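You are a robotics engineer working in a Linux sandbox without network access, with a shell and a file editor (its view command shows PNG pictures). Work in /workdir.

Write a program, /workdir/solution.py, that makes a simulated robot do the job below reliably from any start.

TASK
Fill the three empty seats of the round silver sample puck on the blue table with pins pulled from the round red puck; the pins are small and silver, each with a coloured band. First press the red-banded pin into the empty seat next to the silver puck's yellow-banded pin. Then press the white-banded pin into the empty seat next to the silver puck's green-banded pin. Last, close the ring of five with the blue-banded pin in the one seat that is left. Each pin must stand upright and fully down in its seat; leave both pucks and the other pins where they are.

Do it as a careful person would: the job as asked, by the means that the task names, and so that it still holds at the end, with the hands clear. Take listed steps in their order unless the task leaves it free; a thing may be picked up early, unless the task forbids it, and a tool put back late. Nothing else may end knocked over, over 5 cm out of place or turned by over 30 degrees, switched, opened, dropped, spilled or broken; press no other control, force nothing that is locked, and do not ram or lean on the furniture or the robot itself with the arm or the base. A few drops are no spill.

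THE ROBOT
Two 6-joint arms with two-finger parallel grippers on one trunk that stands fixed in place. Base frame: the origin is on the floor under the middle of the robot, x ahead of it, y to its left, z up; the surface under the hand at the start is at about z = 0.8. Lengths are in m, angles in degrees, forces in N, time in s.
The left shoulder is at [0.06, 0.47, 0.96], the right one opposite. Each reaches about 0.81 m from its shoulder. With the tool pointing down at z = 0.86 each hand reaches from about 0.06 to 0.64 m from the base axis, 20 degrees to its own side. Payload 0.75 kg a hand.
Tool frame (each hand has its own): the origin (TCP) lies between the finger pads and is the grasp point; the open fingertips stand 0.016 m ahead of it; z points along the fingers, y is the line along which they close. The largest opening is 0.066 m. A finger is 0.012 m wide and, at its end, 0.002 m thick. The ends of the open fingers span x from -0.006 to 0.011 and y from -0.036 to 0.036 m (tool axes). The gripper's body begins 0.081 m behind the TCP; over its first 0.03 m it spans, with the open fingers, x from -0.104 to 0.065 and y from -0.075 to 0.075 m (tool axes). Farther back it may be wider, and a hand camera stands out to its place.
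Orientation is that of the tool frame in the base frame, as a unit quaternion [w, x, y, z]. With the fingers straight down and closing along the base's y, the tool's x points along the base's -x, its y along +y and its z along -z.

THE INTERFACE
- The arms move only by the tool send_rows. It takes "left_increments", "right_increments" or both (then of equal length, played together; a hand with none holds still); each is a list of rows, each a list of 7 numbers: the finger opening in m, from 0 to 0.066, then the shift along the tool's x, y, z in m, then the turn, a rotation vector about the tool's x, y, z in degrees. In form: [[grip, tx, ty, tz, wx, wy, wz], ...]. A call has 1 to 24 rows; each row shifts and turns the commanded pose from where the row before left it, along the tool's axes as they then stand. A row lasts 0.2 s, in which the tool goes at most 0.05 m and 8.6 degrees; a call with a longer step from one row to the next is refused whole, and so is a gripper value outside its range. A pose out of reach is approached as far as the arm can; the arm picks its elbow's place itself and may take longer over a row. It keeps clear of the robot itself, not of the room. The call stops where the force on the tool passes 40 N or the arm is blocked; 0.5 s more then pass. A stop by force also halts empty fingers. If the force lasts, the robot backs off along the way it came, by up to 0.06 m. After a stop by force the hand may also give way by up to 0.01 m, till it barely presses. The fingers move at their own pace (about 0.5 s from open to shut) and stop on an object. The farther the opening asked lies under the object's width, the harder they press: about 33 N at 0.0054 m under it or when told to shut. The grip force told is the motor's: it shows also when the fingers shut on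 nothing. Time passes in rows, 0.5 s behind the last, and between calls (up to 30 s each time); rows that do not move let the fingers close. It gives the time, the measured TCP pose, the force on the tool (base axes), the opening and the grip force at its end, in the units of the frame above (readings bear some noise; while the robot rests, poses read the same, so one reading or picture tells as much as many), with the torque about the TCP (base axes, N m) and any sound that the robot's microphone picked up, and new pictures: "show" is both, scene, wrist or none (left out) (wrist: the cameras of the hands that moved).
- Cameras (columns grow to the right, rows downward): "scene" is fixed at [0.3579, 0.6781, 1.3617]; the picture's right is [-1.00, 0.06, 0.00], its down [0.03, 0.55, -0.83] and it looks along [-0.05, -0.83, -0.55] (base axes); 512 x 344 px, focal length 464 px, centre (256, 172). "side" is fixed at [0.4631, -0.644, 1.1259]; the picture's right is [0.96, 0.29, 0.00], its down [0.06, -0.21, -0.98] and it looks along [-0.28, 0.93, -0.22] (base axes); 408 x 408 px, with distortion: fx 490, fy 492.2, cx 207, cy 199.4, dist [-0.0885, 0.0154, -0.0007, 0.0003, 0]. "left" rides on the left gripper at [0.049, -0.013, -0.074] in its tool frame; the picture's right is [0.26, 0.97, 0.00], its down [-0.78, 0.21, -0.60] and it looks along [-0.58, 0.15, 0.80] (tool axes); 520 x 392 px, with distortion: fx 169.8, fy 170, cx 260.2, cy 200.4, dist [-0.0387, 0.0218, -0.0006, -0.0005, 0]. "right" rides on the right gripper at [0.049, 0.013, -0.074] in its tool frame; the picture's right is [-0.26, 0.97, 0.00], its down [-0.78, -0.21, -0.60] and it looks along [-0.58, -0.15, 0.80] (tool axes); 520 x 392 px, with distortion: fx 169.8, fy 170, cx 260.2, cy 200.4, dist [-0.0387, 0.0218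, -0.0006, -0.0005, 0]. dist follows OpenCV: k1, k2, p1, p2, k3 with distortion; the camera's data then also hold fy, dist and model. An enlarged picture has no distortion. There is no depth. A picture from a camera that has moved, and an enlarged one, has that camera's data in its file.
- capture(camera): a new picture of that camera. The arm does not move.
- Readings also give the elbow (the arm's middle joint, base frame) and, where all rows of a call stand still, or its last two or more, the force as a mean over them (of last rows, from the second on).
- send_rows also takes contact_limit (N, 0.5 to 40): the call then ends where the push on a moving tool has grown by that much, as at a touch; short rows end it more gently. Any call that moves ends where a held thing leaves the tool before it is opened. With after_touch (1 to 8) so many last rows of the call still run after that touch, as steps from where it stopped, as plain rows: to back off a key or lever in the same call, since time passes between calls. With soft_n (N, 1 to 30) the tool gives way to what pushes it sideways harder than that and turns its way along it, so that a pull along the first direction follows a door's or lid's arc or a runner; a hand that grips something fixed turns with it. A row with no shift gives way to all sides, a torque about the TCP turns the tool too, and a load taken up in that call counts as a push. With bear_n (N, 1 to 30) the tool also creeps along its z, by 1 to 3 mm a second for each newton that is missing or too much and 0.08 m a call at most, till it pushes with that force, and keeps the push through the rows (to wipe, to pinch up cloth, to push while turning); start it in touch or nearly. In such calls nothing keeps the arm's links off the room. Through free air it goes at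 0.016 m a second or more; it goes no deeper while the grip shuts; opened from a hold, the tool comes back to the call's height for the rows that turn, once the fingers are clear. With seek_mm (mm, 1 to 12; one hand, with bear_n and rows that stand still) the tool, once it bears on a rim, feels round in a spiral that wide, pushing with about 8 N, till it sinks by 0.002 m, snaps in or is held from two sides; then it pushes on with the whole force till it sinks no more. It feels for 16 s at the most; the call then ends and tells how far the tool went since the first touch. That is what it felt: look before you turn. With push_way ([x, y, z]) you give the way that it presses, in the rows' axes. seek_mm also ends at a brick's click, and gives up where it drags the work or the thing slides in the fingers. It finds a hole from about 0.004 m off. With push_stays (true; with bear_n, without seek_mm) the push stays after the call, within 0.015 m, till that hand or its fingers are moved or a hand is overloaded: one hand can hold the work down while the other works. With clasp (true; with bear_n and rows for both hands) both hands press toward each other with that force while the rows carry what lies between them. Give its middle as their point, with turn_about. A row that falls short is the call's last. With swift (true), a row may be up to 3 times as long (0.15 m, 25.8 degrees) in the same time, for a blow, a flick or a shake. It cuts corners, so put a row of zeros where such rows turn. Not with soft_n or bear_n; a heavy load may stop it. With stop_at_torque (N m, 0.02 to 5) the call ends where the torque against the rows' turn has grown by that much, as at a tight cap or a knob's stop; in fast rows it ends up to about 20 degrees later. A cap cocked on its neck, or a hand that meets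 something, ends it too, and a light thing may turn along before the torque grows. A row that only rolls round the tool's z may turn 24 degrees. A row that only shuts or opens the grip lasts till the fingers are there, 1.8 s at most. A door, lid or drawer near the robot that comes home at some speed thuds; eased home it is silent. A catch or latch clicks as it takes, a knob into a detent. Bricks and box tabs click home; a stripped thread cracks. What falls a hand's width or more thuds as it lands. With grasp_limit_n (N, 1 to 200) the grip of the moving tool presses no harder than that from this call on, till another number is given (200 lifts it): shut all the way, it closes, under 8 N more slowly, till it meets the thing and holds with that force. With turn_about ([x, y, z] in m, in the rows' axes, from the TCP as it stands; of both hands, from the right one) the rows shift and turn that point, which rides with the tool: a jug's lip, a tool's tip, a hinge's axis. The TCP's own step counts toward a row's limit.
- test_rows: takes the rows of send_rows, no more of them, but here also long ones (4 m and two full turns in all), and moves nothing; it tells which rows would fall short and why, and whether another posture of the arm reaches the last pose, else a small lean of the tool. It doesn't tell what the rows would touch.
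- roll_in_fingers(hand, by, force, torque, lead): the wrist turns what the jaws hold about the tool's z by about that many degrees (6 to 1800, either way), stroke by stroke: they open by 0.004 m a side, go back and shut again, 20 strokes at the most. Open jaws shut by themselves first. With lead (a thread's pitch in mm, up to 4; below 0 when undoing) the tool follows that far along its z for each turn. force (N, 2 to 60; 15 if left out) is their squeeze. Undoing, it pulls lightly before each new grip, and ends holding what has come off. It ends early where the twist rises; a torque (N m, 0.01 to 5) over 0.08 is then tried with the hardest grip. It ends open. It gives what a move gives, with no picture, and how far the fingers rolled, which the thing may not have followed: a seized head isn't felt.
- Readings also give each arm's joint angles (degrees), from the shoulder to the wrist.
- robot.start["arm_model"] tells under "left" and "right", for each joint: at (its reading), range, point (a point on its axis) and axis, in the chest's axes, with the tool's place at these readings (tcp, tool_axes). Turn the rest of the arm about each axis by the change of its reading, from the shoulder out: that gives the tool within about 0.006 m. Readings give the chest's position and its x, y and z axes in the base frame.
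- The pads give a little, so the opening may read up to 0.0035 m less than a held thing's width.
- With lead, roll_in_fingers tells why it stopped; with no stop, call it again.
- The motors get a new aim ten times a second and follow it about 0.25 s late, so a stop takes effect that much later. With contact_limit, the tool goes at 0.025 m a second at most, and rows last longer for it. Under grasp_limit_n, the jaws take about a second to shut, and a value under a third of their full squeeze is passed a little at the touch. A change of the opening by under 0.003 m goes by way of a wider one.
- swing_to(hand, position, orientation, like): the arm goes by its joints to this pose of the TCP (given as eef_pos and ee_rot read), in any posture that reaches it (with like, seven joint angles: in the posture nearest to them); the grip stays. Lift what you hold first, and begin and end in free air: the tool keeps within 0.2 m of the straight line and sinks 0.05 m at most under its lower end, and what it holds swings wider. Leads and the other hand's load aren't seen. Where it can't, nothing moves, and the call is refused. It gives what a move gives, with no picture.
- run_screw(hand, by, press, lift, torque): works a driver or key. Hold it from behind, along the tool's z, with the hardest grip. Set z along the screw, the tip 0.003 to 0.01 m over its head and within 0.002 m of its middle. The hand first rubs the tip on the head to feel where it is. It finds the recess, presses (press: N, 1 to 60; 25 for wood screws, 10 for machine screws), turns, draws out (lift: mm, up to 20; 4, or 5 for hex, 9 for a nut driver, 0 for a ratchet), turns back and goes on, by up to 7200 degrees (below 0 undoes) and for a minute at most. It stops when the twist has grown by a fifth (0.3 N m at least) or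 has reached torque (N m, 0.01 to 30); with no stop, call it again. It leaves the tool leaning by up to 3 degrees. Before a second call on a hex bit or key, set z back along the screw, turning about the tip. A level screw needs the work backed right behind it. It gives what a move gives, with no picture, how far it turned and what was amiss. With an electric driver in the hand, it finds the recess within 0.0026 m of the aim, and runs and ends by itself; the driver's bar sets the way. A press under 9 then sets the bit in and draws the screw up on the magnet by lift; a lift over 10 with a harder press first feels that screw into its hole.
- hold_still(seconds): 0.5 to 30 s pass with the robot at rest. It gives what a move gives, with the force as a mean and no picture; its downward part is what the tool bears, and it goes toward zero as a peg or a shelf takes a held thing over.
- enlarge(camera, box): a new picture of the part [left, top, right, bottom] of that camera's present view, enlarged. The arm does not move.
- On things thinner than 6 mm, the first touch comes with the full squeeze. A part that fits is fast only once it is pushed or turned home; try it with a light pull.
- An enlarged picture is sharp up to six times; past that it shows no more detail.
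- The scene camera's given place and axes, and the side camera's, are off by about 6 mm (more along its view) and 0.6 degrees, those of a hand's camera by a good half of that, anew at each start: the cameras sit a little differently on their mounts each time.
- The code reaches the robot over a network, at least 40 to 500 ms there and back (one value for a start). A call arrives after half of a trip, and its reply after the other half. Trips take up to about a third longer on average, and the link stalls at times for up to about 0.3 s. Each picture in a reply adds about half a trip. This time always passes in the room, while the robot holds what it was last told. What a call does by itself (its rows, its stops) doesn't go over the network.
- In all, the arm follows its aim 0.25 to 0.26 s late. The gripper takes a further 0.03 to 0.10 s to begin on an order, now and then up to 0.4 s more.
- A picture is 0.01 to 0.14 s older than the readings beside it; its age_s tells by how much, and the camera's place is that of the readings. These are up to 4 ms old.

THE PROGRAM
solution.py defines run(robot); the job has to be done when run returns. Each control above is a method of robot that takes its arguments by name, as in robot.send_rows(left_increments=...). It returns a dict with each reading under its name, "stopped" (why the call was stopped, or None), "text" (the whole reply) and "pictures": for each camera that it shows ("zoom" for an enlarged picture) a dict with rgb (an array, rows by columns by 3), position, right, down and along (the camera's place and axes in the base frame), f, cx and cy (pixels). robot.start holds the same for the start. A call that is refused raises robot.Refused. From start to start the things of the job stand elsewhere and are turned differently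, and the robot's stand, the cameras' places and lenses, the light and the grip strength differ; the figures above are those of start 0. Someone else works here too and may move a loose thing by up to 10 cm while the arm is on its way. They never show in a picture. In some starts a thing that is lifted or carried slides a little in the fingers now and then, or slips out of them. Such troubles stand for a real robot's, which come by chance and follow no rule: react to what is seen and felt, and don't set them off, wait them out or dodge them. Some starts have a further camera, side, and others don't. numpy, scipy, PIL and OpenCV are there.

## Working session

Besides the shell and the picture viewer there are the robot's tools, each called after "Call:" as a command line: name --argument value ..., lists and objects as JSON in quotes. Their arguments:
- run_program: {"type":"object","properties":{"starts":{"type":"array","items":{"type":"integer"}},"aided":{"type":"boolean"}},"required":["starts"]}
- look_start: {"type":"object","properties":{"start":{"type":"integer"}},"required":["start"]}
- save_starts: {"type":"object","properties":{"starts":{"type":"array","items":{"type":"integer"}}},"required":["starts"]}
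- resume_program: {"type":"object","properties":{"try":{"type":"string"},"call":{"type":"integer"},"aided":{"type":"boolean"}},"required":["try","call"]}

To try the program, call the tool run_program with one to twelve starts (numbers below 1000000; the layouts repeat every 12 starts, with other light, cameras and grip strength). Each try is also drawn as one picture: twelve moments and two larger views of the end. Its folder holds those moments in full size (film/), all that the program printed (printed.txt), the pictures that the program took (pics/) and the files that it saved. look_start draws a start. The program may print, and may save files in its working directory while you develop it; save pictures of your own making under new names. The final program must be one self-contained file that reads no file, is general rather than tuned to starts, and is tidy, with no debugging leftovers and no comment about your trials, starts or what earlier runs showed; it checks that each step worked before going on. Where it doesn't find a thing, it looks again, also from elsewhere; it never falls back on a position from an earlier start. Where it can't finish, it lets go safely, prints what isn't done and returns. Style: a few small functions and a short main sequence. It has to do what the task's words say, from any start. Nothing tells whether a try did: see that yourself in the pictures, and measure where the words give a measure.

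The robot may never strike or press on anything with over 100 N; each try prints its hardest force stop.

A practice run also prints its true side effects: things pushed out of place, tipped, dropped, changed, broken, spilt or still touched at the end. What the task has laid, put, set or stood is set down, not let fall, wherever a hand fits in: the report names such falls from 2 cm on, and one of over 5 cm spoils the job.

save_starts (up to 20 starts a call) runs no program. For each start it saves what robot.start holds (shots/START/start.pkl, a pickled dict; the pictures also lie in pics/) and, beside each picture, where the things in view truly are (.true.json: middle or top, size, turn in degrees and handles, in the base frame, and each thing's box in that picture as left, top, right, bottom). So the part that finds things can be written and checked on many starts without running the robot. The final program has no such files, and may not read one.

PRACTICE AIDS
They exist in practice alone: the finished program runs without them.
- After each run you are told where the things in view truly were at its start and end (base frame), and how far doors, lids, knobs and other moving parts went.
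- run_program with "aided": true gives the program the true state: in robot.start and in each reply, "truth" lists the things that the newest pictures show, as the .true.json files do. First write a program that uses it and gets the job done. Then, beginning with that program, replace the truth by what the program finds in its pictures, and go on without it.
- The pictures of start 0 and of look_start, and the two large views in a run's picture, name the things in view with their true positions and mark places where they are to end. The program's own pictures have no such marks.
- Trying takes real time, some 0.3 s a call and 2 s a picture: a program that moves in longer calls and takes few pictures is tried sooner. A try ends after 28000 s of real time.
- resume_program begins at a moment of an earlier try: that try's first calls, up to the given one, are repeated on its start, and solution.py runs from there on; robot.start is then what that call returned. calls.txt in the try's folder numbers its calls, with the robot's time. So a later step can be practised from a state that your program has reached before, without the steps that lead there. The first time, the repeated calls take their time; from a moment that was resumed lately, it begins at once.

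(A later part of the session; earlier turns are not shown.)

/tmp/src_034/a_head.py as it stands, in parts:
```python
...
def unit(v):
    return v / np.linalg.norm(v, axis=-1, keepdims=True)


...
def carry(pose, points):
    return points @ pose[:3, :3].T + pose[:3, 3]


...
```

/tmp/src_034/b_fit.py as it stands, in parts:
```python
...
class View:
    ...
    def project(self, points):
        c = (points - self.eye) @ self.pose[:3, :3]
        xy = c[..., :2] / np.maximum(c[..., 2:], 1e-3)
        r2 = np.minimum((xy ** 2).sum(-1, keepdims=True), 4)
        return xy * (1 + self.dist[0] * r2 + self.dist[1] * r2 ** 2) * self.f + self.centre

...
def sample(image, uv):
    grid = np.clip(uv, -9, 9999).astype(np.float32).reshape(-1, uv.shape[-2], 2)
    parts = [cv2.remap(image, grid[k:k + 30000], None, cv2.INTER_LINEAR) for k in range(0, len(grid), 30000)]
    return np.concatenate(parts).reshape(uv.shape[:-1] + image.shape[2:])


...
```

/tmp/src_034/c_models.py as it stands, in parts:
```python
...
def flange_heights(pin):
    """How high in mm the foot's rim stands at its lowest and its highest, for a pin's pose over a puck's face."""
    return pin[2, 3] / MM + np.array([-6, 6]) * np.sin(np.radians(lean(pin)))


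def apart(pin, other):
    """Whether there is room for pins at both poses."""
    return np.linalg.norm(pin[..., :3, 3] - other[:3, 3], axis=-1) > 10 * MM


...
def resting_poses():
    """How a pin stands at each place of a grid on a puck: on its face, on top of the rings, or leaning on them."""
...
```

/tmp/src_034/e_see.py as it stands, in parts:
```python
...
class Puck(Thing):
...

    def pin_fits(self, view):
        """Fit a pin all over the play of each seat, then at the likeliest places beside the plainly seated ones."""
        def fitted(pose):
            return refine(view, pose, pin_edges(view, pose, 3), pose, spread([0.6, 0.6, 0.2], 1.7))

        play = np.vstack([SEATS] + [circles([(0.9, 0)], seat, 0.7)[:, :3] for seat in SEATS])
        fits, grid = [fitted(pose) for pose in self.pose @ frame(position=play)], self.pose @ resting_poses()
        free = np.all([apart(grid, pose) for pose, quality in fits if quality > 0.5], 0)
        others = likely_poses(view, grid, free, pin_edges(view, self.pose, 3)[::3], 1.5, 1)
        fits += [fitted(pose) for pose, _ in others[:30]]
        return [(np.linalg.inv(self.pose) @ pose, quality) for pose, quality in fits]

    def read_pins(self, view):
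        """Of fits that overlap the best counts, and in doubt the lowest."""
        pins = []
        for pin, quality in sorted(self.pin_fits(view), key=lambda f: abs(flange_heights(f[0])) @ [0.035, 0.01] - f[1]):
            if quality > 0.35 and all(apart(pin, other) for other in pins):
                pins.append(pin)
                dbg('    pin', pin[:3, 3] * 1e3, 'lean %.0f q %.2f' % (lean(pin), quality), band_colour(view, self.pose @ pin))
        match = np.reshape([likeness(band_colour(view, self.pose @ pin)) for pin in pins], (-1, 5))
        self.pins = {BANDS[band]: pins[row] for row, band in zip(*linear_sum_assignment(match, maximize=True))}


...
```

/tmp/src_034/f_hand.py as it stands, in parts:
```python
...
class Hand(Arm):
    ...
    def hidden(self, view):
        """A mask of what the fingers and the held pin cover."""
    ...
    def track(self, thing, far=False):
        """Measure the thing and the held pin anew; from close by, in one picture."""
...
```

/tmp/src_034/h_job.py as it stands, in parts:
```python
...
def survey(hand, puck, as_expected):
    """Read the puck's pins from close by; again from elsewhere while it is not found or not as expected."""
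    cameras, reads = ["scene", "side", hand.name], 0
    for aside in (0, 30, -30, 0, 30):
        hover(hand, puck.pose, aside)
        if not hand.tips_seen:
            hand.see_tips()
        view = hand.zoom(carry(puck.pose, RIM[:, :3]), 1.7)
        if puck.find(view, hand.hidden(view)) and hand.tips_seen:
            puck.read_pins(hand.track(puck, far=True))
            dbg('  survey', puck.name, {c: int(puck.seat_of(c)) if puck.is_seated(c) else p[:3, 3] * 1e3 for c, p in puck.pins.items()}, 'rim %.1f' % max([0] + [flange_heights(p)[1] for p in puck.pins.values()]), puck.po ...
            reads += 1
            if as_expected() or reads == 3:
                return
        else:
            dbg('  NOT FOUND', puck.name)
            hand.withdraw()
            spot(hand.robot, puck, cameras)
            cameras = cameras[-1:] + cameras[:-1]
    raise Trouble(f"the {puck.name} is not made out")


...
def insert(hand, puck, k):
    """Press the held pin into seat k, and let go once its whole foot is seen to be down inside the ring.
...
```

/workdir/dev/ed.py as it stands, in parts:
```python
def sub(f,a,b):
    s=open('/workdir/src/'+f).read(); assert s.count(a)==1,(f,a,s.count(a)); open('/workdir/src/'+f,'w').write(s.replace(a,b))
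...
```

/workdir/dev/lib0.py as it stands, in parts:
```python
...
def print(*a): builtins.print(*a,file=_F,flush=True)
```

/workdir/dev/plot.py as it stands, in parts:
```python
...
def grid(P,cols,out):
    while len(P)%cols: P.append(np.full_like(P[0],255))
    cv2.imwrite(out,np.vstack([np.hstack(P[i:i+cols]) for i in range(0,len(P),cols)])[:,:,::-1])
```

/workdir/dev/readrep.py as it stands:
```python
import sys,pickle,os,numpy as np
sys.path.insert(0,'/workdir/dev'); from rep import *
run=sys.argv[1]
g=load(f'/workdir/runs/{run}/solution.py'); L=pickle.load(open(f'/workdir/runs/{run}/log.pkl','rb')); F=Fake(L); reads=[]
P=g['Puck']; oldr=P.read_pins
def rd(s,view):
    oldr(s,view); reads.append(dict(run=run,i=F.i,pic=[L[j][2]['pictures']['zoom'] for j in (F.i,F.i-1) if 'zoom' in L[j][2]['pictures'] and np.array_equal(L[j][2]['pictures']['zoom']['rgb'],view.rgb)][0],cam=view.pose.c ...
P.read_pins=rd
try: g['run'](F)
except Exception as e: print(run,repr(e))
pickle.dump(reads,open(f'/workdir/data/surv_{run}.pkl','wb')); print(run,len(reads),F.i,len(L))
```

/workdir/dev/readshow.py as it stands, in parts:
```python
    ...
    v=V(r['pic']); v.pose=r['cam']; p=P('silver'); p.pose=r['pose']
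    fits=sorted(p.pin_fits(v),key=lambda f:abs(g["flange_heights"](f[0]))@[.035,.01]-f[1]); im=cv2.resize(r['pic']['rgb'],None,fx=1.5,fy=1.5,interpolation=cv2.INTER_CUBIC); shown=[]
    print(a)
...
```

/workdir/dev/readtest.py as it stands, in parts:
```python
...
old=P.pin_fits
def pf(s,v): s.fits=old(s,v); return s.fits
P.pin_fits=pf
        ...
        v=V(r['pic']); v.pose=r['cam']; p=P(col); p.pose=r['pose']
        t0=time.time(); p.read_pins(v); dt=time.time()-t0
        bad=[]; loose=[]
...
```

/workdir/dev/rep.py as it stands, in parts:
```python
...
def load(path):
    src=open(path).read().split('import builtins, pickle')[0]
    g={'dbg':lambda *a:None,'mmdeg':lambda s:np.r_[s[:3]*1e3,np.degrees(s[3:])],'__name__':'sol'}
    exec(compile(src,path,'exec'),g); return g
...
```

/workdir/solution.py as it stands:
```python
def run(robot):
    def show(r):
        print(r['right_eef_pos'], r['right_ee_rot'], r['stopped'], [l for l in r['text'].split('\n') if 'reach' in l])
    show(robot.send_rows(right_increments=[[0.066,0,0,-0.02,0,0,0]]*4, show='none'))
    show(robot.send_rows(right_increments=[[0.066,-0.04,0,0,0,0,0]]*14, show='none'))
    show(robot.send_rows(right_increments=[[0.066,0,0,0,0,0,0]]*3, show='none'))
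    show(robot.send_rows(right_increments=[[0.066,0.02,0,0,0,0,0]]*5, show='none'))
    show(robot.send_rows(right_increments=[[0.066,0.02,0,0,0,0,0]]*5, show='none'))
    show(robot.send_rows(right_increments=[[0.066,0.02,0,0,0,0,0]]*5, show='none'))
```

View /tmp/m.png

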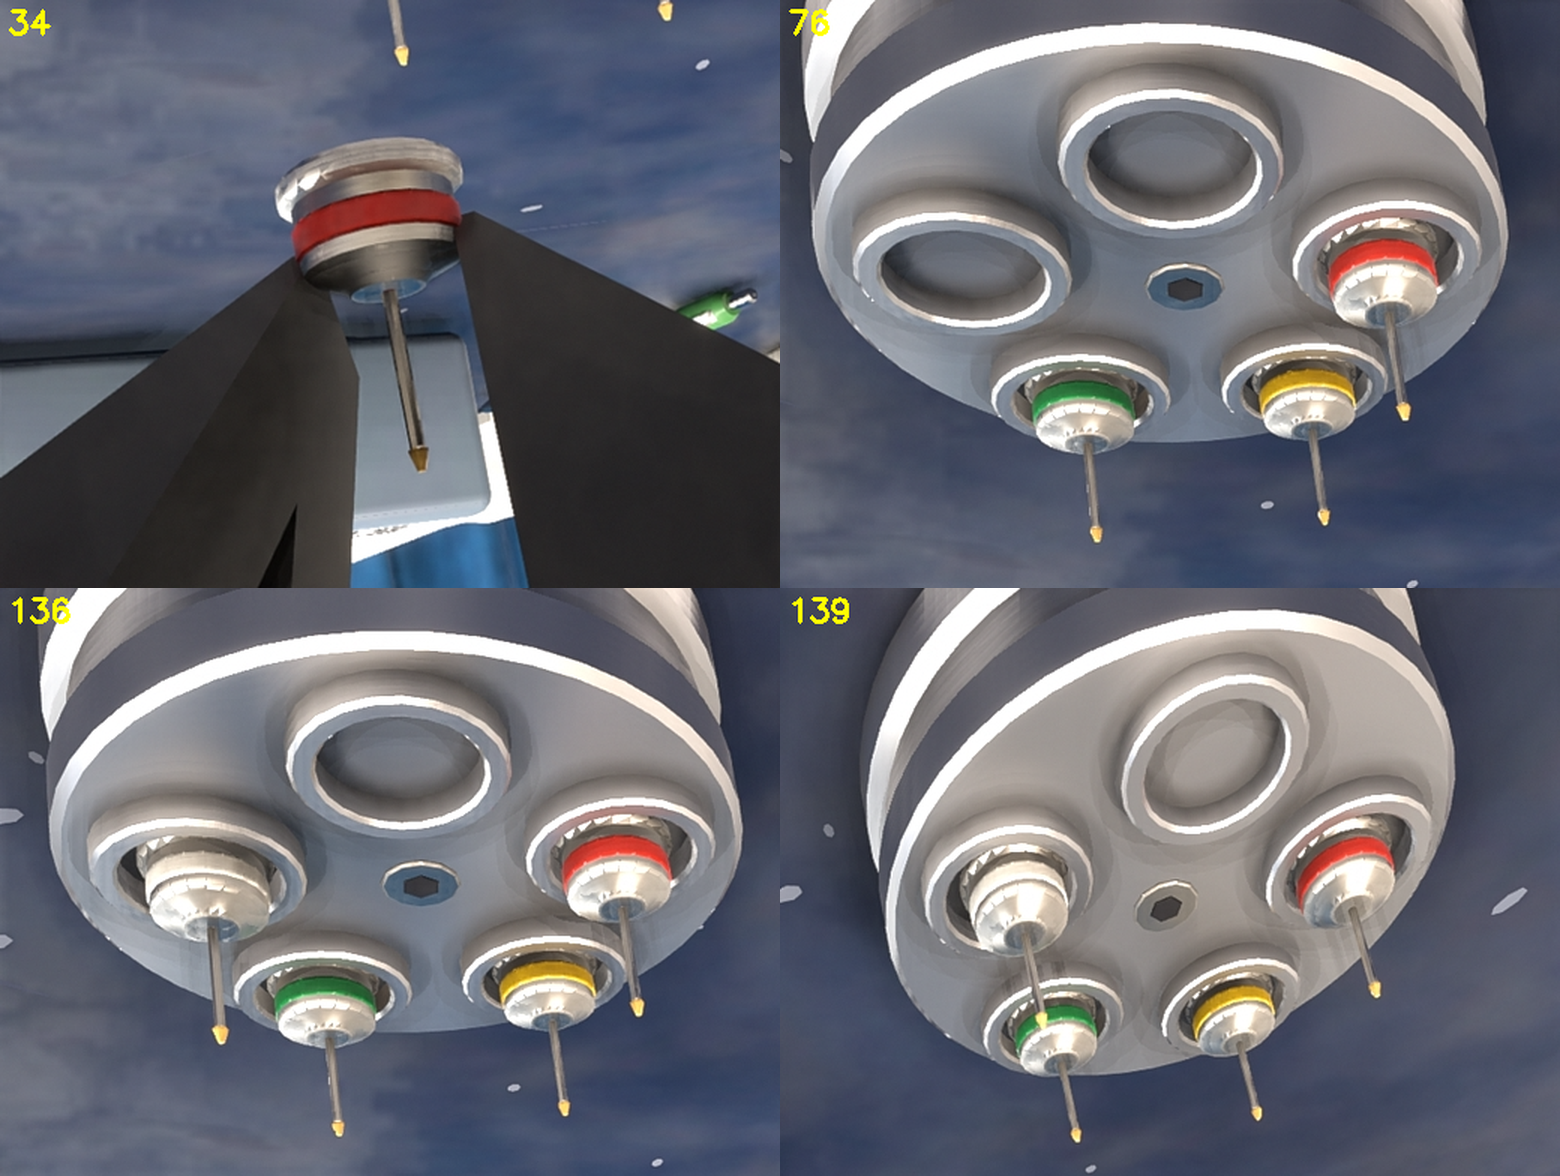

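```bash
cd /workdir && sed -i "s/,bands=list(s.bands)//" dev/readrep.py && (for r in 43 45 36 37 39 40 41 42 44 46 47 38; do echo 034_start$r; done | xargs -P 6 -n1 python3 dev/readrep.py) 2>&1 | tail -20; nproc; ls data | grep surv
```

```text
Still running in the background as job /tmp/bash_jobs.1000/3b1e2c053be9 (pid 10375).
```

```bash
cd /workdir && nproc; uptime; ps aux | grep readrep | head; ls -la data | grep surv_034; cat /tmp/bash_jobs.1000/3b1e2c053be9/stdout
```

```text
2
 07:23:27 up 12:21,  0 users,  load average: 5.54, 8.92, 8.78
agent    10381  0.0  0.0   3528  2404 ?        S    07:03   0:00 xargs -P 6 -n1 python3 dev/readrep.py
agent    10637  0.0  0.0   4320  2664 ?        S    07:23   0:00 grep readrep
-rw-r--r-- 1 agent agent   6146188 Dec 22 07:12 surv_034_start36.pkl
-rw-r--r-- 1 agent agent   6146640 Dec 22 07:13 surv_034_start37.pkl
-rw-r--r-- 1 agent agent   6146595 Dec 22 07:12 surv_034_start39.pkl
-rw-r--r-- 1 agent agent   6147009 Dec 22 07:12 surv_034_start40.pkl
-rw-r--r-- 1 agent agent   6146404 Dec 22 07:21 surv_034_start41.pkl
-rw-r--r-- 1 agent agent  13523254 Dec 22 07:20 surv_034_start43.pkl
-rw-r--r-- 1 agent agent   6146479 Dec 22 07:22 surv_034_start44.pkl
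-rw-r--r-- 1 agent agent   7375215 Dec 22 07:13 surv_034_start45.pkl
-rw-r--r-- 1 agent agent   6146638 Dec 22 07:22 surv_034_start46.pkl
-rw-r--r-- 1 agent agent   6147435 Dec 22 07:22 surv_034_start47.pkl
```

```bash
cd /workdir; cat /tmp/bash_jobs.1000/3b1e2c053be9/stdout; cat /tmp/bash_jobs.1000/3b1e2c053be9/rc; ls data | grep surv | tr '\n' ' '; grep -n "WHIRL\|out of reach" src/d_arm.py; head -c 300 solution.py
```

```text
/workdir/runs/034_start36/solution.py:562: RuntimeWarning: invalid value encountered in scalar divide
  dbg('    colour', self.name, *[np.round(c[0] / c[1], 2) for c in colours])
034_start39 10 138 139
034_start40 10 144 145
034_start36 10 150 151
034_start37 10 160 161
034_start45 12 150 151
034_start43 22 205 206
034_start41 10 162 163
034_start44 10 146 147
034_start47 10 142 143
034_start46 10 140 141
034_start38 IndexError('list index out of range')
034_start38 9 127 127
Looking again: the pin is not in the fingers.
Looking again: the pin is not in the fingers.
034_start42 18 250 251
2
surv_029_start72.pkl
surv_029_start73.pkl
surv_029_start74.pkl
surv_029_start75.pkl
surv_029_start76.pkl
surv_029_start77.pkl
surv_029_start78.pkl
surv_030_start84.pkl
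surv_030_start86.pkl
surv_034_start36.pkl
surv_034_start37.pkl
surv_034_start38.pkl
surv_034_start39.pkl
surv_034_start40.pkl
surv_034_start41.pkl
surv_034_start42.pkl
surv_034_start43.pkl
surv_034_start44.pkl
surv_034_start45.pkl
surv_034_start46.pkl
surv_034_start47.pkl
0
surv_029_start72.pkl surv_029_start73.pkl surv_029_start74.pkl surv_029_start75.pkl surv_029_start76.pkl surv_029_start77.pkl surv_029_start78.pkl surv_030_start84.pkl surv_030_start86.pkl surv_034_start36.pkl surv_034_start37.pkl surv_034_start38.pkl surv_034_start39.pkl surv_034_start40.pkl surv_034_start41.pkl surv_034_start42.pkl surv_034_start43.pkl surv_034_start44.pkl surv_034_start45.pkl surv_034_start46.pkl surv_034_start47.pkl 71:            if reply["stopped"] or "out of reach" in reply["text"]:
112:                dbg('  WHIRL', np.degrees(whirl.max()), np.degrees(path[:, 4].min()))
def run(robot):
    def show(r):
        print(r['right_eef_pos'], r['right_ee_rot'], r['stopped'], [l for l in r['text'].split('\n') if 'reach' in l])
    show(robot.send_rows(right_increments=[[0.066,0,0,-0.02,0,0,0]]*4, show='none'))
    show(robot.send_rows(right_increments=[[0.066,-0.04,0,0,0,0
```

```bash
cd /workdir && OMP_NUM_THREADS=1 python3 dev/readshow.py data/surv_034_start43.pkl:76 data/surv_034_start43.pkl:136
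```

```text
data/surv_034_start43.pkl:76
   [ 6.3 19.8  0.1] axis [-1.1 -1. ] q 0.76 * [177.4 132.9  24.2]
   [21.1 -0.   0. ] axis [-1.2 -0.9] q 0.70 * [37.8 99.3 50. ]
   [-16.1  12.1   0.1] axis [-0.2 -0.8] q 0.66 * [207.4  56.   45.1]
   [-17.5  11.3  -0.1] axis [ 0.9 -1.1] q 0.33  [111.1  92.4  84.4]
   [-1.5 12.9  3. ] axis [0.3 0.3] q 0.42 * [178.2 163.3 145.1]
   [12.1 -5.6  3. ] axis [-0.1  0. ] q 0.41 * [139.4 148.  139.2]
   [-3.8 10.6  3. ] axis [-0.2  0.7] q 0.29  [116.  108.2 102.8]
   [ 9.4 -7.3  3. ] axis [-0.1  0. ] q 0.27  [115.3 109.  104.7]
data/surv_034_start43.pkl:136
   [ 6.3 19.8  0.1] axis [-1.2 -1. ] q 0.75 * [180.3 135.4  25.1]
   [21.1  0.1  0. ] axis [-1.3 -0.9] q 0.68 * [39.2 99.2 51.9]
   [  6.2 -19.5   0. ] axis [-0.5 -0.1] q 0.62 * [196.8 180.8 163.8]
   [-16.1  12.1   0.1] axis [-0.2 -0.9] q 0.58 * [208.5  57.1  45.8]
   [-1.8 13.   3. ] axis [-0.3 -0. ] q 0.43 * [200.1 187.8 169.2]
   [11.8 -5.6  3. ] axis [-0.8  0.3] q 0.37 * [185.6 188.9 180.3]
   [ 8.7 -7.6  3. ] axis [-0.5  1. ] q 0.28  [115.2 108.7 104.6]
   [-4.3 10.7  3. ] axis [-0.7  0.4] q 0.28  [118.5 111.4 106.2]
```

View /tmp/m.png

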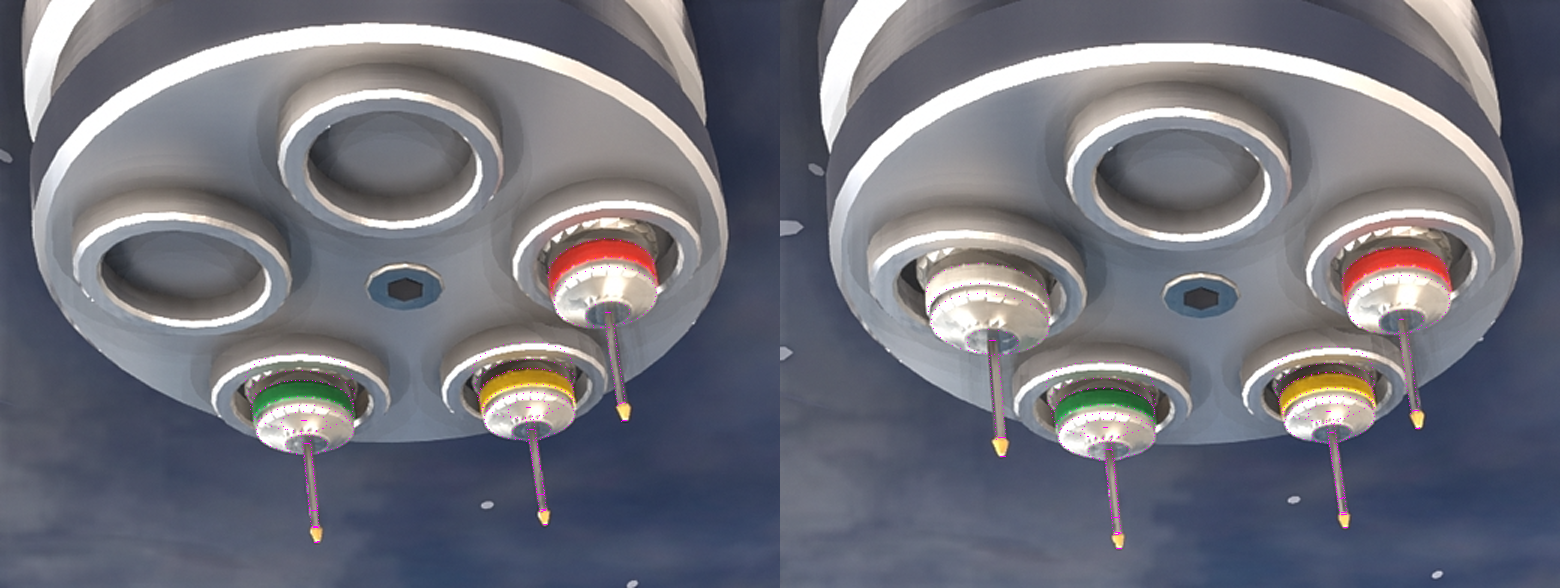

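```bash
cd /workdir && python3 - <<'E'
import sys; sys.path.insert(0,'dev')
from ed import *
sub('c_models.py','''def apart(pin, other):
    """Whether there is room for pins at both poses."""
    return np.linalg.norm(pin[..., :3, 3] - other[:3, 3], axis=-1) > 10 * MM
''','''def apart(eye, pin, other):
    """Whether there is room for pins at both poses, and neither would hide the other from this eye."""
    gap = (pin[..., :3, 3] - other[:3, 3]) / MM
    return (np.linalg.norm(gap, axis=-1) > 10) & (np.linalg.norm(np.cross(gap, unit(other[:3, 3] - eye)), axis=-1) > 5)
''')
sub('e_see.py','apart(grid, pose)','apart(view.eye, grid, pose)')
sub('e_see.py','''        pins = []
        for pin, quality in sorted(''','''        pins, eye = [], carry(np.linalg.inv(self.pose), view.eye)
        for pin, quality in sorted(''')
sub('e_see.py','apart(pin, other)','apart(eye, pin, other)')
E
export OMP_NUM_THREADS=1; ls data/surv_03[03]* shots/*/*.pkl 2>/dev/null | head -3; (python3 dev/readtest.py data/surv_034_start4[3-7].pkl > /tmp/rt1.txt 2>&1 &  python3 dev/readtest.py data/surv_034_start3*.pkl data/surv_034_start4[0-2].pkl > /tmp/rt2.txt 2>&1; wait); cat /tmp/rt1.txt /tmp/rt2.txt
```

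```text
data/surv_030_start84.pkl
data/surv_030_start86.pkl
shots/0/start.pkl
surv_034_start45.pkl 34 silver 2.7s minq 0.45 rest 0.22 
     FALSE red [14.5 28.3  2.2] q 0.45
surv_034_start45.pkl 82 silver 2.9s minq 0.43 rest 0.21 
     FALSE white [17.9 29.9 -0. ] q 0.43
64 min q [0.43, 0.45, 0.47, 0.48, 0.49, 0.49, 0.5, 0.5] max rest [0.26, 0.26, 0.27, 0.27, 0.27, 0.28, 0.28, 0.3]
77 min q [0.44, 0.46, 0.46, 0.47, 0.47, 0.47, 0.48, 0.49] max rest [0.24, 0.24, 0.24, 0.25, 0.25, 0.26, 0.27, 0.34]
```

```bash
cd /workdir && OMP_NUM_THREADS=1 python3 dev/readshow.py data/surv_034_start45.pkl:34 data/surv_034_start45.pkl:82
```

```text
data/surv_034_start45.pkl:34
   [-16.9 -12.    0. ] axis [-0.   0.3] q 0.59 * [ 96.5 190.4 120.9]
   [  6.6 -19.8   0. ] axis [0.8 0.3] q 0.58 * [240.  206.2  88. ]
   [14.5 28.3  2.2] axis [14.4 14. ] q 0.45 * [237.8  61.5  52.4]
   [18.2 28.8  1.6] axis [12.4  8.4] q 0.31  [236.4  93.2  90.5]
   [19.3 29.9 -0. ] axis [0.1 0. ] q 0.26  [223.   84.8  80.2]
   [12.7 26.9  2.9] axis [15.2 20.6] q 0.29  [202.1  81.3  78.4]
data/surv_034_start45.pkl:82
   [-17.  -12.2   0. ] axis [0.3 0.8] q 0.61 * [ 88.3 158.2 102.4]
   [  6.7 -19.8   0. ] axis [0.1 0. ] q 0.59 * [235.4 203.2  87.6]
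   [21.2  0.7  0. ] axis [0.6 0.3] q 0.54 * [167.1  59.5  54.4]
   [17.9 29.9 -0. ] axis [-0.1 -0.2] q 0.43 * [222.4 218.9 216.6]
   [20.  -0.2 -0. ] axis [ 0.7 -0.3] q 0.38  [241.5 236.5 230.5]
   [15.5 30.1  1.7] axis [11.4 11.3] q 0.38  [255.  252.7 247.1]
   [14.6 26.3  2.6] axis [16.5 15.4] q 0.33  [191.2 186.7 185. ]
   [16.1 27.6  2. ] axis [14.7 10. ] q 0.30  [218.6 210.8 208.3]
```

View /tmp/m.png

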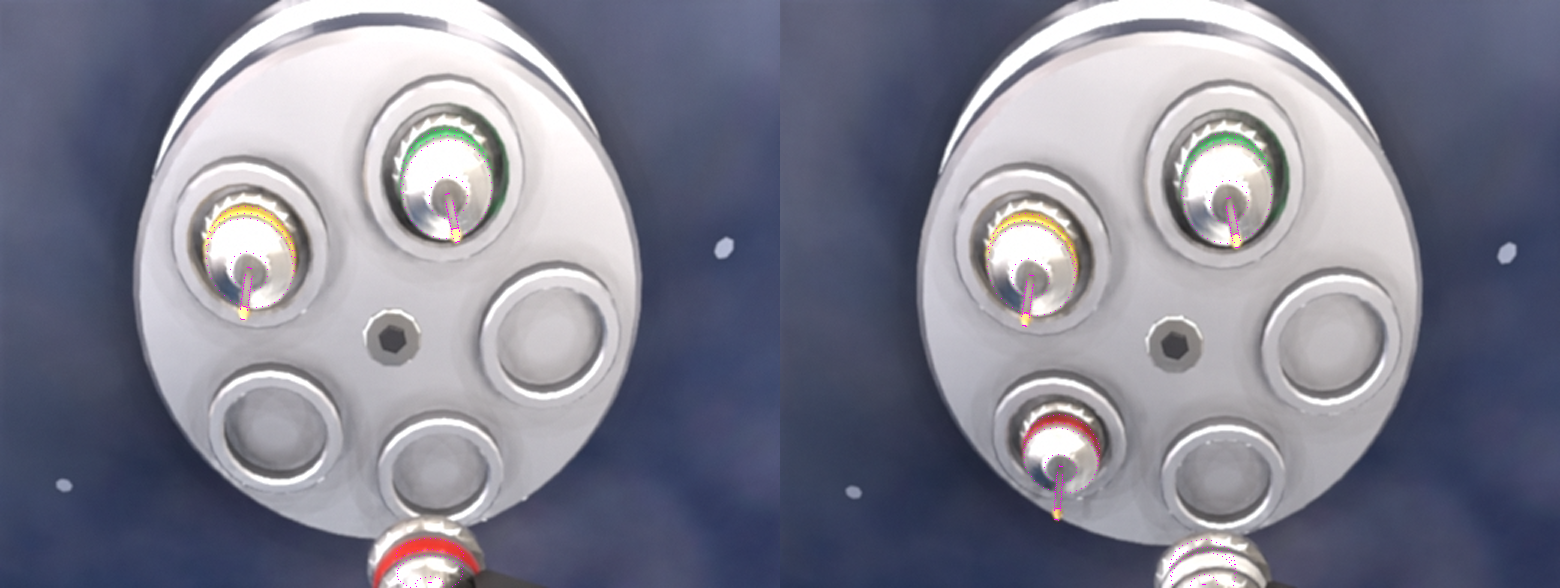

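```bash
cd /workdir && python3 - <<'E'
import sys; sys.path.insert(0,'dev')
from ed import *
sub('e_see.py','def pin_fits(self, view):','def pin_fits(self, view, hidden):')
sub('e_see.py','''        free = np.all([apart(view.eye, grid, pose) for pose, quality in fits if quality > 0.5], 0)
''','''        free = np.all([apart(view.eye, grid, pose) for pose, quality in fits if quality > 0.5], 0)
        free &= sample(hidden, view.project(grid[..., :3, 3] + WAIST * MM * UP)) < 0.5
        free &= np.linalg.norm(resting_poses()[..., :2, 3], axis=-1) < 32 * MM
''')
sub('e_see.py','def read_pins(self, view):','def read_pins(self, view, hidden):')
sub('e_see.py','''        pins, eye = [], carry(np.linalg.inv(self.pose), view.eye)
        for pin, quality in sorted(self.pin_fits(view), key=lambda f: abs(flange_heights(f[0])) @ [0.035, 0.01] - f[1]):
''','''        fits, pins, eye = self.pin_fits(view, hidden), [], carry(np.linalg.inv(self.pose), view.eye)
        for pin, quality in sorted(fits, key=lambda found: abs(flange_heights(found[0])) @ [0.035, 0.01] - found[1]):
''')
sub('h_job.py','''            puck.read_pins(hand.track(puck, far=True))
''','''            view = hand.track(puck, far=True)
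            puck.read_pins(view, hand.hidden(view))
''')
E
sed -i 's/def pf(s,v): s.fits=old(s,v)/def pf(s,v,h): s.fits=old(s,v,h)/; s/p.read_pins(v);/p.read_pins(v,r.get("hidden",np.zeros(v.rgb.shape[:2],np.float32)));/' dev/readtest.py
sed -i 's/p.pin_fits(v)/p.pin_fits(v,r.get("hidden",np.zeros(v.rgb.shape[:2],np.float32)))/' dev/readshow.py
sed -i 's/def rd(s,view):/def rd(s,view,*h):/; s/oldr(s,view); reads.append(dict(/oldr(s,view,*h); reads.append(dict(**({"hidden":h[0]} if h else {}),/' dev/readrep.py
python3 dev/build.py dev; python3 - <<'E'
import numpy as np
f=np.all([],0); f&=np.ones((2,2),bool); print(f)
E
dev/show.sh 034_start45 "==|pressed|survey|aim|facing" 150; python3 dev/judge.py 034 | cut -c1-220
```

```text
1179 lines
[[ True  True]
 [ True  True]]
  3   facing cost 0.0 clr 9.0 el 108 w 33 sw 0
 10   survey silver puck {'green': 3, 'yellow': 4} rim 0.1 [ 430.28 -182.5   819.59] lean 0.9 ok
 10   facing cost 0.0 clr 9.0 el 126 w 32 sw 0
 13   survey red puck {'white': 3, 'blue': 0, 'yellow': 2, 'red': 4, 'green': 1} rim 0.1 [ 382.59 -279.87  820.26] lean 0.8 ok
 13 == red right tilt 15 from red puck [  6.71 -19.81  -0.03] 
 13   facing cost 0.0 clr 4.2 el 126 w 31 sw 0
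 29   facing cost 0.0 clr 9.0 el 98 w 48 sw 0
 34   survey silver puck {'green': 3, 'yellow': 4, 'red': array([14.45, 28.27,  2.2 ])} rim 4.3 [ 430.79 -184.62  820.16] lean 1.1 UNEXPECTED
 34   facing cost 0.0 clr 9.0 el 98 w 48 sw 0
 38   survey silver puck {'green': 3, 'yellow': 4} rim 0.1 [ 430.88 -185.27  820.41] lean 1.4 ok
 38   facing cost 0.0 clr 9.0 el 99 w 41 sw 0
 44   aim [-0.45  0.  ]
 54   pressed [-0.06  0.23  0.29] rim -0.18 0.07
 56   facing cost 0.0 clr 9.0 el 106 w 35 sw 0
 60   survey silver puck {'green': 3, 'yellow': 4, 'red': 0} rim 0.1 [ 430.85 -183.17  820.03] lean 0.9 ok
 60   facing cost 0.0 clr 9.0 el 127 w 29 sw 0
 63   survey red puck {'white': 3, 'blue': 0, 'yellow': 2, 'green': 1} rim 0.1 [ 382.94 -278.92  820.19] lean 0.7 ok
 63 == white right tilt 15 from red puck [-16.77 -12.13   0.01] 
 63   facing cost 0.0 clr 9.0 el 128 w 30 sw 0
 77   facing cost 0.0 clr 9.0 el 98 w 48 sw 0
 82   survey silver puck {'green': 3, 'yellow': 4, 'red': 0, 'white': array([17.91, 29.9 , -0.01])} rim 0.1 [ 431.03 -184.31  820.74] lean 1.3 UNEXPEC
 82   facing cost 0.0 clr 9.0 el 98 w 48 sw 0
 86   survey silver puck {'green': 3, 'yellow': 4, 'red': 0} rim 0.1 [ 431.08 -185.34  821.  ] lean 1.6 ok
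 86   facing cost 0.0 clr 9.0 el 99 w 41 sw 0
 92   aim [-0.45  0.  ]
100   pressed [ 0.01 -0.93  0.4 ] rim -0.14 0.23
102   facing cost 0.0 clr 9.0 el 106 w 35 sw 0
106   survey silver puck {'green': 3, 'yellow': 4, 'white': 2, 'red': 0} rim 0.1 [ 429.51 -180.87  820.21] lean 0.8 ok
106   facing cost 0.0 clr 9.0 el 127 w 29 sw 0
109   survey red puck {'yellow': 2, 'blue': 0, 'green': 1} rim 0.1 [ 383.2  -280.4   820.26] lean 0.6 ok
109 == blue right tilt 18 from red puck [21.17  0.07 -0.  ] 
109   facing cost 0.1 clr 7.6 el 123 w 28 sw 0
123   facing cost 0.0 clr 9.0 el 100 w 44 sw 0
128   survey silver puck {'green': 3, 'white': 2, 'yellow': 4, 'red': 0} rim 0.1 [ 430.6  -181.93  820.05] lean 1.2 ok
128   facing cost 0.0 clr 4.9 el 98 w 37 sw 0
134   aim [-0.45  0.  ]
142   pressed [-0.32 -0.3  -0.1 ] rim -0.53 -0.37
144   facing cost 0.0 clr 9.0 el 106 w 34 sw 0
148   survey silver puck {'green': 3, 'red': 0, 'white': 2, 'blue': 1, 'yellow': 4} rim 0.2 [ 430.29 -180.59  819.9 ] lean 0.9 ok
034_start36 OK   drift 3mm/1 1mm/1 calls 151 picks 3 press 3 stray 0 anch 3 slid 0 unexp 0 notfound 0 stops 0 | minq pin 0.41 puck 0.57
034_start37 OK   drift 1mm/0 1mm/1 calls 161 picks 3 press 3 stray 0 anch 3 slid 3 unexp 0 notfound 0 stops 0 | minq pin 0.48 puck 0.46
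034_start38 FAIL[True, True, np.False_] drift 3mm/0 0mm/1 calls 127 picks 3 press 2 stray 0 anch 3 slid 3 unexp 0 notfound 0 stops 0 | minq pin 0.39 puck 0.45 Trouble row 1 steps farther than a row can; nothing moved
034_start39 OK   drift 3mm/3 3mm/0 calls 139 picks 3 press 3 stray 0 anch 3 slid 0 unexp 0 notfound 0 stops 0 | minq pin 0.41 puck 0.56
034_start40 OK   drift 2mm/2 1mm/1 calls 145 picks 3 press 3 stray 0 anch 3 slid 0 unexp 0 notfound 0 stops 0 | minq pin 0.43 puck 0.59
034_start41 OK   drift 1mm/3 1mm/0 calls 163 picks 3 press 3 stray 0 anch 3 slid 0 unexp 0 notfound 0 stops 0 | minq pin 0.42 puck 0.52
034_start42 OK   drift 3mm/2 2mm/0 calls 251 picks 5 press 4 stray 2 anch 5 slid 1 unexp 6 notfound 0 stops 2 | minq pin 0.00 puck 0.58 Lost the pin is not in the fingers Lost the pin is not in the fingers
034_start43 OK   drift 1mm/3 2mm/1 calls 206 picks 3 press 3 stray 0 anch 3 slid 0 unexp 12 notfound 0 stops 0 | minq pin 0.39 puck 0.51
034_start44 OK   drift 2mm/1 1mm/0 calls 147 picks 3 press 3 stray 0 anch 3 slid 1 unexp 0 notfound 0 stops 0 | minq pin 0.37 puck 0.47
034_start45 OK   drift 2mm/0 2mm/15 calls 151 picks 3 press 3 stray 0 anch 3 slid 1 unexp 2 notfound 0 stops 0 | minq pin 0.44 puck 0.56
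034_start46 OK   drift 1mm/2 7mm/4 calls 141 picks 3 press 3 stray 0 anch 3 slid 0 unexp 0 notfound 0 stops 0 | minq pin 0.46 puck 0.54
034_start47 OK   drift 3mm/2 0mm/0 calls 143 picks 3 press 3 stray 0 anch 3 slid 0 unexp 0 notfound 0 stops 0 | minq pin 0.46 puck 0.52
```

```bash
cd /workdir && cat > dev/drift.py <<'E'
import pickle,sys,numpy as np
np.set_printoptions(precision=1,suppress=True,linewidth=200)
for run in sys.argv[1:]:
    L=pickle.load(open(f'runs/{run}/log.pkl','rb')); last={}
    print(run)
    for i,(n,kw,r) in enumerate(L):
        for t in r.get('truth') or []:
            if t['name'].endswith('puck') and 'seat' not in t['name']:
                turn=[v for k,v in t.items() if k.startswith('turn') or k=='yaw'][0]
                s=np.r_[np.array(t['centre'][:2])*1e3,turn]
                p=last.get(t['name'])
                if p is not None and np.abs(s-p).max()>1.4: print('  ',i,t['name'],s-p)
                last[t['name']]=s
E
python3 dev/drift.py 034_start45 034_start46; grep -E "^ *(4[4-9]|5[0-7]|9[2-9]|10[0-2]|13[4-9]|14[0-4]) " runs/034_start45/out.txt | grep -E "lower|pressed|dq|fit" | cut -c1-150
```

```text
034_start45
   101 silver sample puck [-1.  1.  2.]
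   107 silver sample puck [1. 0. 2.]
   110 silver sample puck [0. 1. 2.]
034_start46
   133 silver sample puck [-3. -2. -4.]
 44     fit silver puck q 0.73 [-0.39  0.49 -0.19  0.08  0.05  0.06]
 44   lower at [ 0.92 -0.42 24.54] miss 4.34 
 45       dq [ 0.    1.86  0.    0.   -1.27 -0.07] miss [-0.01 -0.19 -0.06 -0.11 -0.03  0.24] sag [ 0.03 -0.99  0.16  0.09 -0.41  0.07] [0.12 1.04 0.4
 46     fit silver puck q 0.69 [0.17 0.34 0.16 0.05 0.13 0.01]
 46   lower at [ 2.42 -0.65 11.83] miss 0.54 
 47       dq [ 0.    0.74  0.    0.25 -0.04 -0.86] miss [ 0.01 -0.05  0.02  0.15  0.21 -0.27] sag [ 0.04 -0.95  0.18  0.12 -0.4   0.01] [0.12 1.08 0.4
 48     fit silver puck q 0.68 [-0.16 -0.04 -0.24 -0.12 -0.12  0.06]
 48   lower at [0.22 0.27 6.04] miss 0.89 
 49       dq [ 0.    0.06  0.   -0.16 -0.23  0.57] miss [ 0.03 -0.03 -0.06 -0.05 -0.02  0.04] sag [ 0.03 -0.93  0.17  0.08 -0.46  0.08] [0.12 1.09 0.4
 50     fit silver puck q 0.69 [ 0.02  0.29  0.02 -0.09 -0.08  0.04]
 50   lower at [ 1.34 -0.26  6.24] miss 0.30 
 51       dq [0.   0.93 0.   0.   0.   0.  ] miss [ 0.01 -0.24 -0.   -0.09 -0.02  0.21] sag [ 0.03 -0.93  0.19  0.09 -0.45  0.07] [0.12 1.1  0.43 0.14
 52     fit silver puck q 0.64 [ 0.33 -0.41  0.22 -0.04  0.05 -0.09]
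 52   lower at [-0.22  0.21  0.28] miss 0.37 dipped
 53       dq [0.   0.72 0.   0.   0.   0.  ] miss [ 0.   -0.61 -0.21 -0.    0.17  0.1 ] sag [ 0.03 -0.93  0.19  0.09 -0.45  0.07] [0.12 1.1  0.43 0.14
 54     fit silver puck q 0.65 [-0.07 -0.04  0.05  0.01 -0.01 -0.06]
 54   pressed [-0.06  0.23  0.29] rim -0.18 0.07
 56       dq [ 0.   -3.28  0.    0.33  2.1  -1.  ] miss [-0.06  0.1  -0.06 -0.01  0.19  0.01] sag [ 0.03 -0.93  0.19  0.09 -0.45  0.07] [0.12 1.1  0.4
 57       dq [ 0.   -2.15  0.    0.02  1.06  0.03] miss [-0.06  0.25 -0.03  0.27 -0.   -0.27] sag [ 0.04 -0.95  0.2   0.1  -0.5   0.07] [0.12 1.11 0.4
 92     fit silver puck q 0.69 [ 0.16  0.3  -0.08 -0.06  0.    0.04]
 92   lower at [ 0.14 -0.82 25.32] miss 5.22 
 93       dq [ 0.    1.99  0.    0.06 -1.54 -0.32] miss [ 0.04 -0.04 -0.06  0.19  0.14 -0.2 ] sag [-0.08 -1.09  0.3   0.26 -0.54 -0.24] [0.13 1.13 0.3
 94     fit silver puck q 0.66 [-0.11  0.42 -0.01 -0.17  0.03 -0.01]
 94   lower at [ 1.53  0.18 10.66] miss 0.76 
 95       dq [ 0.    0.61  0.   -0.19 -0.18  0.63] miss [ 0.   -0.06  0.07  0.1  -0.22 -0.25] sag [-0.09 -1.08  0.32  0.22 -0.57 -0.19] [0.13 1.14 0.3
 96     fit silver puck q 0.65 [-0.23  0.31 -0.    0.02  0.01 -0.02]
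 96   lower at [ 1.34 -0.19  6.01] miss 0.34 
 97       dq [0.  0.9 0.  0.  0.  0. ] miss [-0.02 -0.24  0.03 -0.   -0.05 -0.17] sag [-0.09 -1.07  0.3   0.19 -0.52 -0.13] [0.13 1.15 0.37 0.13 0.19 
 98     fit silver puck q 0.64 [-0.47  0.12 -0.1  -0.1   0.04  0.13]
 98   lower at [ 0.12 -0.7   0.49] miss 0.95 dipped
 99       dq [0.   0.73 0.   0.   0.   0.  ] miss [-0.   -0.66 -0.09 -0.08 -0.01  0.02] sag [-0.09 -1.07  0.3   0.19 -0.52 -0.13] [0.13 1.15 0.37 0.13
100     fit silver puck q 0.65 [ 0.09  0.03 -0.03  0.03  0.07 -0.1 ]
100   pressed [ 0.01 -0.93  0.4 ] rim -0.14 0.23
102       dq [ 0.   -3.22  0.    0.65  1.81 -2.11] miss [-0.    0.1  -0.05 -0.07  0.    0.12] sag [-0.09 -1.07  0.3   0.19 -0.52 -0.13] [0.13 1.15 0.3
134     fit silver puck q 0.71 [-0.23  0.17 -0.15 -0.02  0.19  0.78]
134   lower at [ 0.91 -0.54 24.64] miss 4.21 
135       dq [ 0.    1.86  0.   -0.01 -1.28 -0.08] miss [-0.01 -0.01 -0.11 -0.36  0.21  0.28] sag [-0.13 -1.04  0.28  0.21 -0.4  -0.19] [0.08 1.09 0.3
136     fit silver puck q 0.68 [ 0.13  0.54  0.1   0.08 -0.15  0.07]
136   lower at [ 1.29 -1.55 10.33] miss 1.54 
137       dq [ 0.    0.57  0.    0.64 -0.24 -1.87] miss [ 0.02  0.06 -0.09 -0.02  0.1   0.09] sag [-0.13 -1.04  0.31  0.3  -0.45 -0.26] [0.08 1.09 0.3
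138     fit silver puck q 0.65 [-0.2   0.12  0.08  0.07 -0.05  0.3 ]
138   lower at [ 1.11 -0.35  5.48] miss 0.33 
139       dq [0.   0.81 0.   0.   0.   0.  ] miss [-0.02 -0.17 -0.04  0.21 -0.02 -0.1 ] sag [-0.13 -1.05  0.33  0.3  -0.48 -0.28] [0.08 1.08 0.36 0.13
140     fit silver puck q 0.65 [ 0.26  0.09  0.05  0.1  -0.03 -0.25]
140   lower at [-0.36  0.36  0.08] miss 0.38 dipped
141       dq [0.  0.7 0.  0.  0.  0. ] miss [-0.07 -0.6  -0.08  0.   -0.07 -0.09] sag [-0.13 -1.05  0.33  0.3  -0.48 -0.28] [0.08 1.08 0.36 0.13 0.16 
142     fit silver puck q 0.66 [ 0.01  0.   -0.24 -0.07  0.02  0.07]
142   pressed [-0.32 -0.3  -0.1 ] rim -0.53 -0.37
144       dq [ 0.   -3.21  0.    0.49  1.8  -1.09] miss [ 0.01  0.34 -0.12  0.05  0.1  -0.05] sag [-0.13 -1.05  0.33  0.3  -0.48 -0.28] [0.08 1.08 0.3
```

```bash
cd /workdir && python3 - <<'E'
import pickle,numpy as np
L=pickle.load(open('runs/034_start45/log.pkl','rb'))
for i,(n,kw,r) in enumerate(L):
    for t in r.get('truth') or []:
        if t['name']=='silver sample puck': print(i,n,r['time'],t['centre'],{k:v for k,v in t.items() if k in('turn','yaw','tilt')}) if i>80 or i%10==0 else 0
E
```

```text
0 start 0.0 [0.433, -0.183, 0.812] {'yaw': -174.0, 'tilt': 0}Traceback (most recent call last):
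  File "<stdin>", line 5, in <module>
KeyError: 'time'
```

```bash
cd /workdir && python3 - <<'E'
import pickle,numpy as np,re
L=pickle.load(open('runs/034_start45/log.pkl','rb'))
for i,(n,kw,r) in enumerate(L):
    for t in r.get('truth') or []:
        if t['name']=='silver sample puck': print((i,r.get('time'),t['centre'][:2],t['yaw']),end=' ')
E
```

```text
(0, 0.0, [0.433, -0.183], -174.0) (1, None, [0.433, -0.183], -174.0) (2, None, [0.433, -0.183], -174.0) (3, 7.2, [0.433, -0.183], -174.0) (4, 11.4, [0.433, -0.183], -174.0) (5, 14.2, [0.433, -0.183], -174.0) (6, 16.0, [0.433, -0.183], -174.0) (7, None, [0.433, -0.183], -174.0) (8, 19.2, [0.433, -0.183], -174.0) (9, None, [0.433, -0.183], -174.0) (10, None, [0.433, -0.183], -174.0) (11, 38.4, [0.433, -0.183], -174.0) (12, None, [0.433, -0.183], -174.0) (13, None, [0.433, -0.183], -174.0) (14, 50.4, [0.433, -0.183], -174.0) (15, None, [0.433, -0.183], -174.0) (16, 54.3, [0.433, -0.183], -174.0) (17, None, [0.433, -0.183], -174.0) (18, 58.5, [0.433, -0.183], -174.0) (19, None, [0.433, -0.183], -174.0) (20, 61.1, [0.433, -0.183], -174.0) (21, None, [0.433, -0.183], -174.0) (22, 63.4, [0.433, -0.183], -174.0) (23, None, [0.433, -0.183], -174.0) (24, 66.1, [0.433, -0.183], -174.0) (25, None, [0.433, -0.183], -174.0) (26, 68.6, [0.433, -0.183], -174.0) (27, None, [0.433, -0.183], -174.0) (28, 72.9, [0.433, -0.183], -174.0) (29, None, [0.433, -0.183], -174.0) (30, 76.5, [0.433, -0.183], -174.0) (31, 79.8, [0.433, -0.183], -174.0) (32, None, [0.433, -0.183], -174.0) (33, None, [0.433, -0.183], -174.0) (34, None, [0.433, -0.183], -174.0) (35, 92.8, [0.433, -0.183], -174.0) (36, None, [0.433, -0.183], -174.0) (37, None, [0.433, -0.183], -174.0) (38, None, [0.433, -0.183], -174.0) (39, 108.0, [0.433, -0.183], -174.0) (40, None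, [0.433, -0.183], -174.0) (41, None, [0.433, -0.183], -174.0) (42, 113.2, [0.433, -0.183], -174.0) (43, None, [0.433, -0.183], -174.0) (44, None, [0.433, -0.183], -174.0) (45, 118.8, [0.433, -0.183], -174.0) (46, None, [0.433, -0.183], -174.0) (47, 122.3, [0.433, -0.183], -174.0) (48, None, [0.433, -0.183], -174.0) (49, 125.5, [0.433, -0.183], -174.0) (50, None, [0.433, -0.183], -174.0) (51, 129.2, [0.433, -0.183], -174.0) (52, None, [0.433, -0.183], -174.0) (53, 132.8, [0.433, -0.183], -174.0) (54, None, [0.433, -0.183], -174.0) (55, 136.4, [0.433, -0.183], -174.0) (56, 139.6, [0.433, -0.183], -174.0) (57, 142.5, [0.433, -0.183], -174.0) (58, 144.5, [0.433, -0.183], -174.0) (59, None, [0.433, -0.183], -174.0) (60, None, [0.433, -0.183], -174.0) (61, 158.3, [0.433, -0.183], -174.0) (62, None, [0.433, -0.183], -174.0) (63, None, [0.433, -0.183], -174.0) (64, 171.9, [0.433, -0.183], -174.0) (65, None, [0.433, -0.183], -174.0) (66, 175.8, [0.433, -0.183], -174.0) (67, None, [0.433, -0.183], -174.0) (68, 180.6, [0.433, -0.183], -174.0) (69, None, [0.433, -0.183], -174.0) (70, 183.2, [0.433, -0.183], -174.0) (71, None, [0.433, -0.183], -174.0) (72, 186.0, [0.433, -0.183], -174.0) (73, None, [0.433, -0.183], -174.0) (74, 188.5, [0.433, -0.183], -174.0) (75, None, [0.433, -0.183], -174.0) (76, 192.7, [0.433, -0.183], -174.0) (77, None, [0.433, -0.183], -174.0) (78, 196.5, [0.433, -0.183], -174.0) (79, 199.7, [0.433, -0.183], -174.0) (80, None, [0.433, -0.183], -174.0) (81, None, [0.433, -0.183], -174.0) (82, None, [0.433, -0.183], -174.0) (83, 213.4, [0.433, -0.183], -174.0) (84, None, [0.433, -0.183], -174.0) (85, None, [0.433, -0.183], -174.0) (86, None, [0.433, -0.183], -174.0) (87, 226.6, [0.433, -0.183], -174.0) (88, None, [0.433, -0.183], -174.0) (89, None, [0.433, -0.183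], -174.0) (90, 231.5, [0.433, -0.183], -174.0) (91, None, [0.433, -0.183], -174.0) (92, None, [0.433, -0.183], -174.0) (93, 237.3, [0.433, -0.183], -174.0) (94, None, [0.433, -0.183], -174.0) (95, 240.7, [0.433, -0.183], -174.0) (96, None, [0.433, -0.183], -174.0) (97, 244.5, [0.433, -0.183], -174.0) (98, None, [0.433, -0.183], -174.0) (99, 248.2, [0.433, -0.183], -174.0) (100, None, [0.433, -0.183], -174.0) (101, 252.1, [0.432, -0.182], -172.0) (102, 255.3, [0.432, -0.182], -171.0) (103, 258.5, [0.432, -0.182], -171.0) (104, 260.5, [0.432, -0.182], -170.0) (105, None, [0.432, -0.182], -170.0) (106, None, [0.432, -0.182], -170.0) (107, 275.1, [0.433, -0.182], -168.0) (108, None, [0.433, -0.182], -168.0) (109, None, [0.433, -0.182], -168.0) (110, 288.4, [0.433, -0.181], -166.0) (111, None, [0.433, -0.181], -166.0) (112, 292.3, [0.433, -0.181], -165.0) (113, None, [0.433, -0.181], -165.0) (114, 296.9, [0.433, -0.181], -165.0) (115, None, [0.433, -0.181], -165.0) (116, 299.6, [0.433, -0.181], -164.0) (117, None, [0.433, -0.181], -164.0) (118, 302.4, [0.433, -0.181], -164.0) (119, None, [0.433, -0.181], -164.0) (120, 305.1, [0.433, -0.181], -163.0) (121, None, [0.433, -0.181], -163.0) (122, 309.4, [0.433, -0.181], -163.0) (123, None, [0.433, -0.181], -163.0) (124, 312.9, [0.433, -0.181], -163.0) (125, 315.9, [0.433, -0.181], -162.0) (126, None, [0.433, -0.181], -162.0) (127, None, [0.433, -0.181], -161.0) (128, None, [0.433, -0.181], -161.0) (129, 327.9, [0.433, -0.181], -160.0) (130, None, [0.433, -0.181], -160.0) (131, None, [0.433, -0.181], -160.0) (132, 332.3, [0.433, -0.181], -159.0) (133, None, [0.433, -0.181], -159.0) (134, None, [0.433, -0.181], -159.0) (135, 337.2, [0.433, -0.181], -159.0) (136, None, [0.433, -0.181], -159.0) (137, 340.2, [0.433, -0.181], -158.0) (138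, None, [0.433, -0.181], -158.0) (139, 343.9, [0.433, -0.181], -159.0) (140, None, [0.433, -0.181], -159.0) (141, 347.2, [0.433, -0.181], -159.0) (142, None, [0.433, -0.181], -159.0) (143, 350.7, [0.433, -0.181], -159.0) (144, 353.9, [0.433, -0.181], -159.0) (145, 357.0, [0.433, -0.181], -159.0) (146, 358.8, [0.433, -0.181], -159.0) (147, None, [0.433, -0.181], -159.0) (148, None, [0.433, -0.181], -159.0) (149, 370.3, [0.433, -0.181], -159.0) (150, 374.1, [0.433, -0.181], -159.0) 
```

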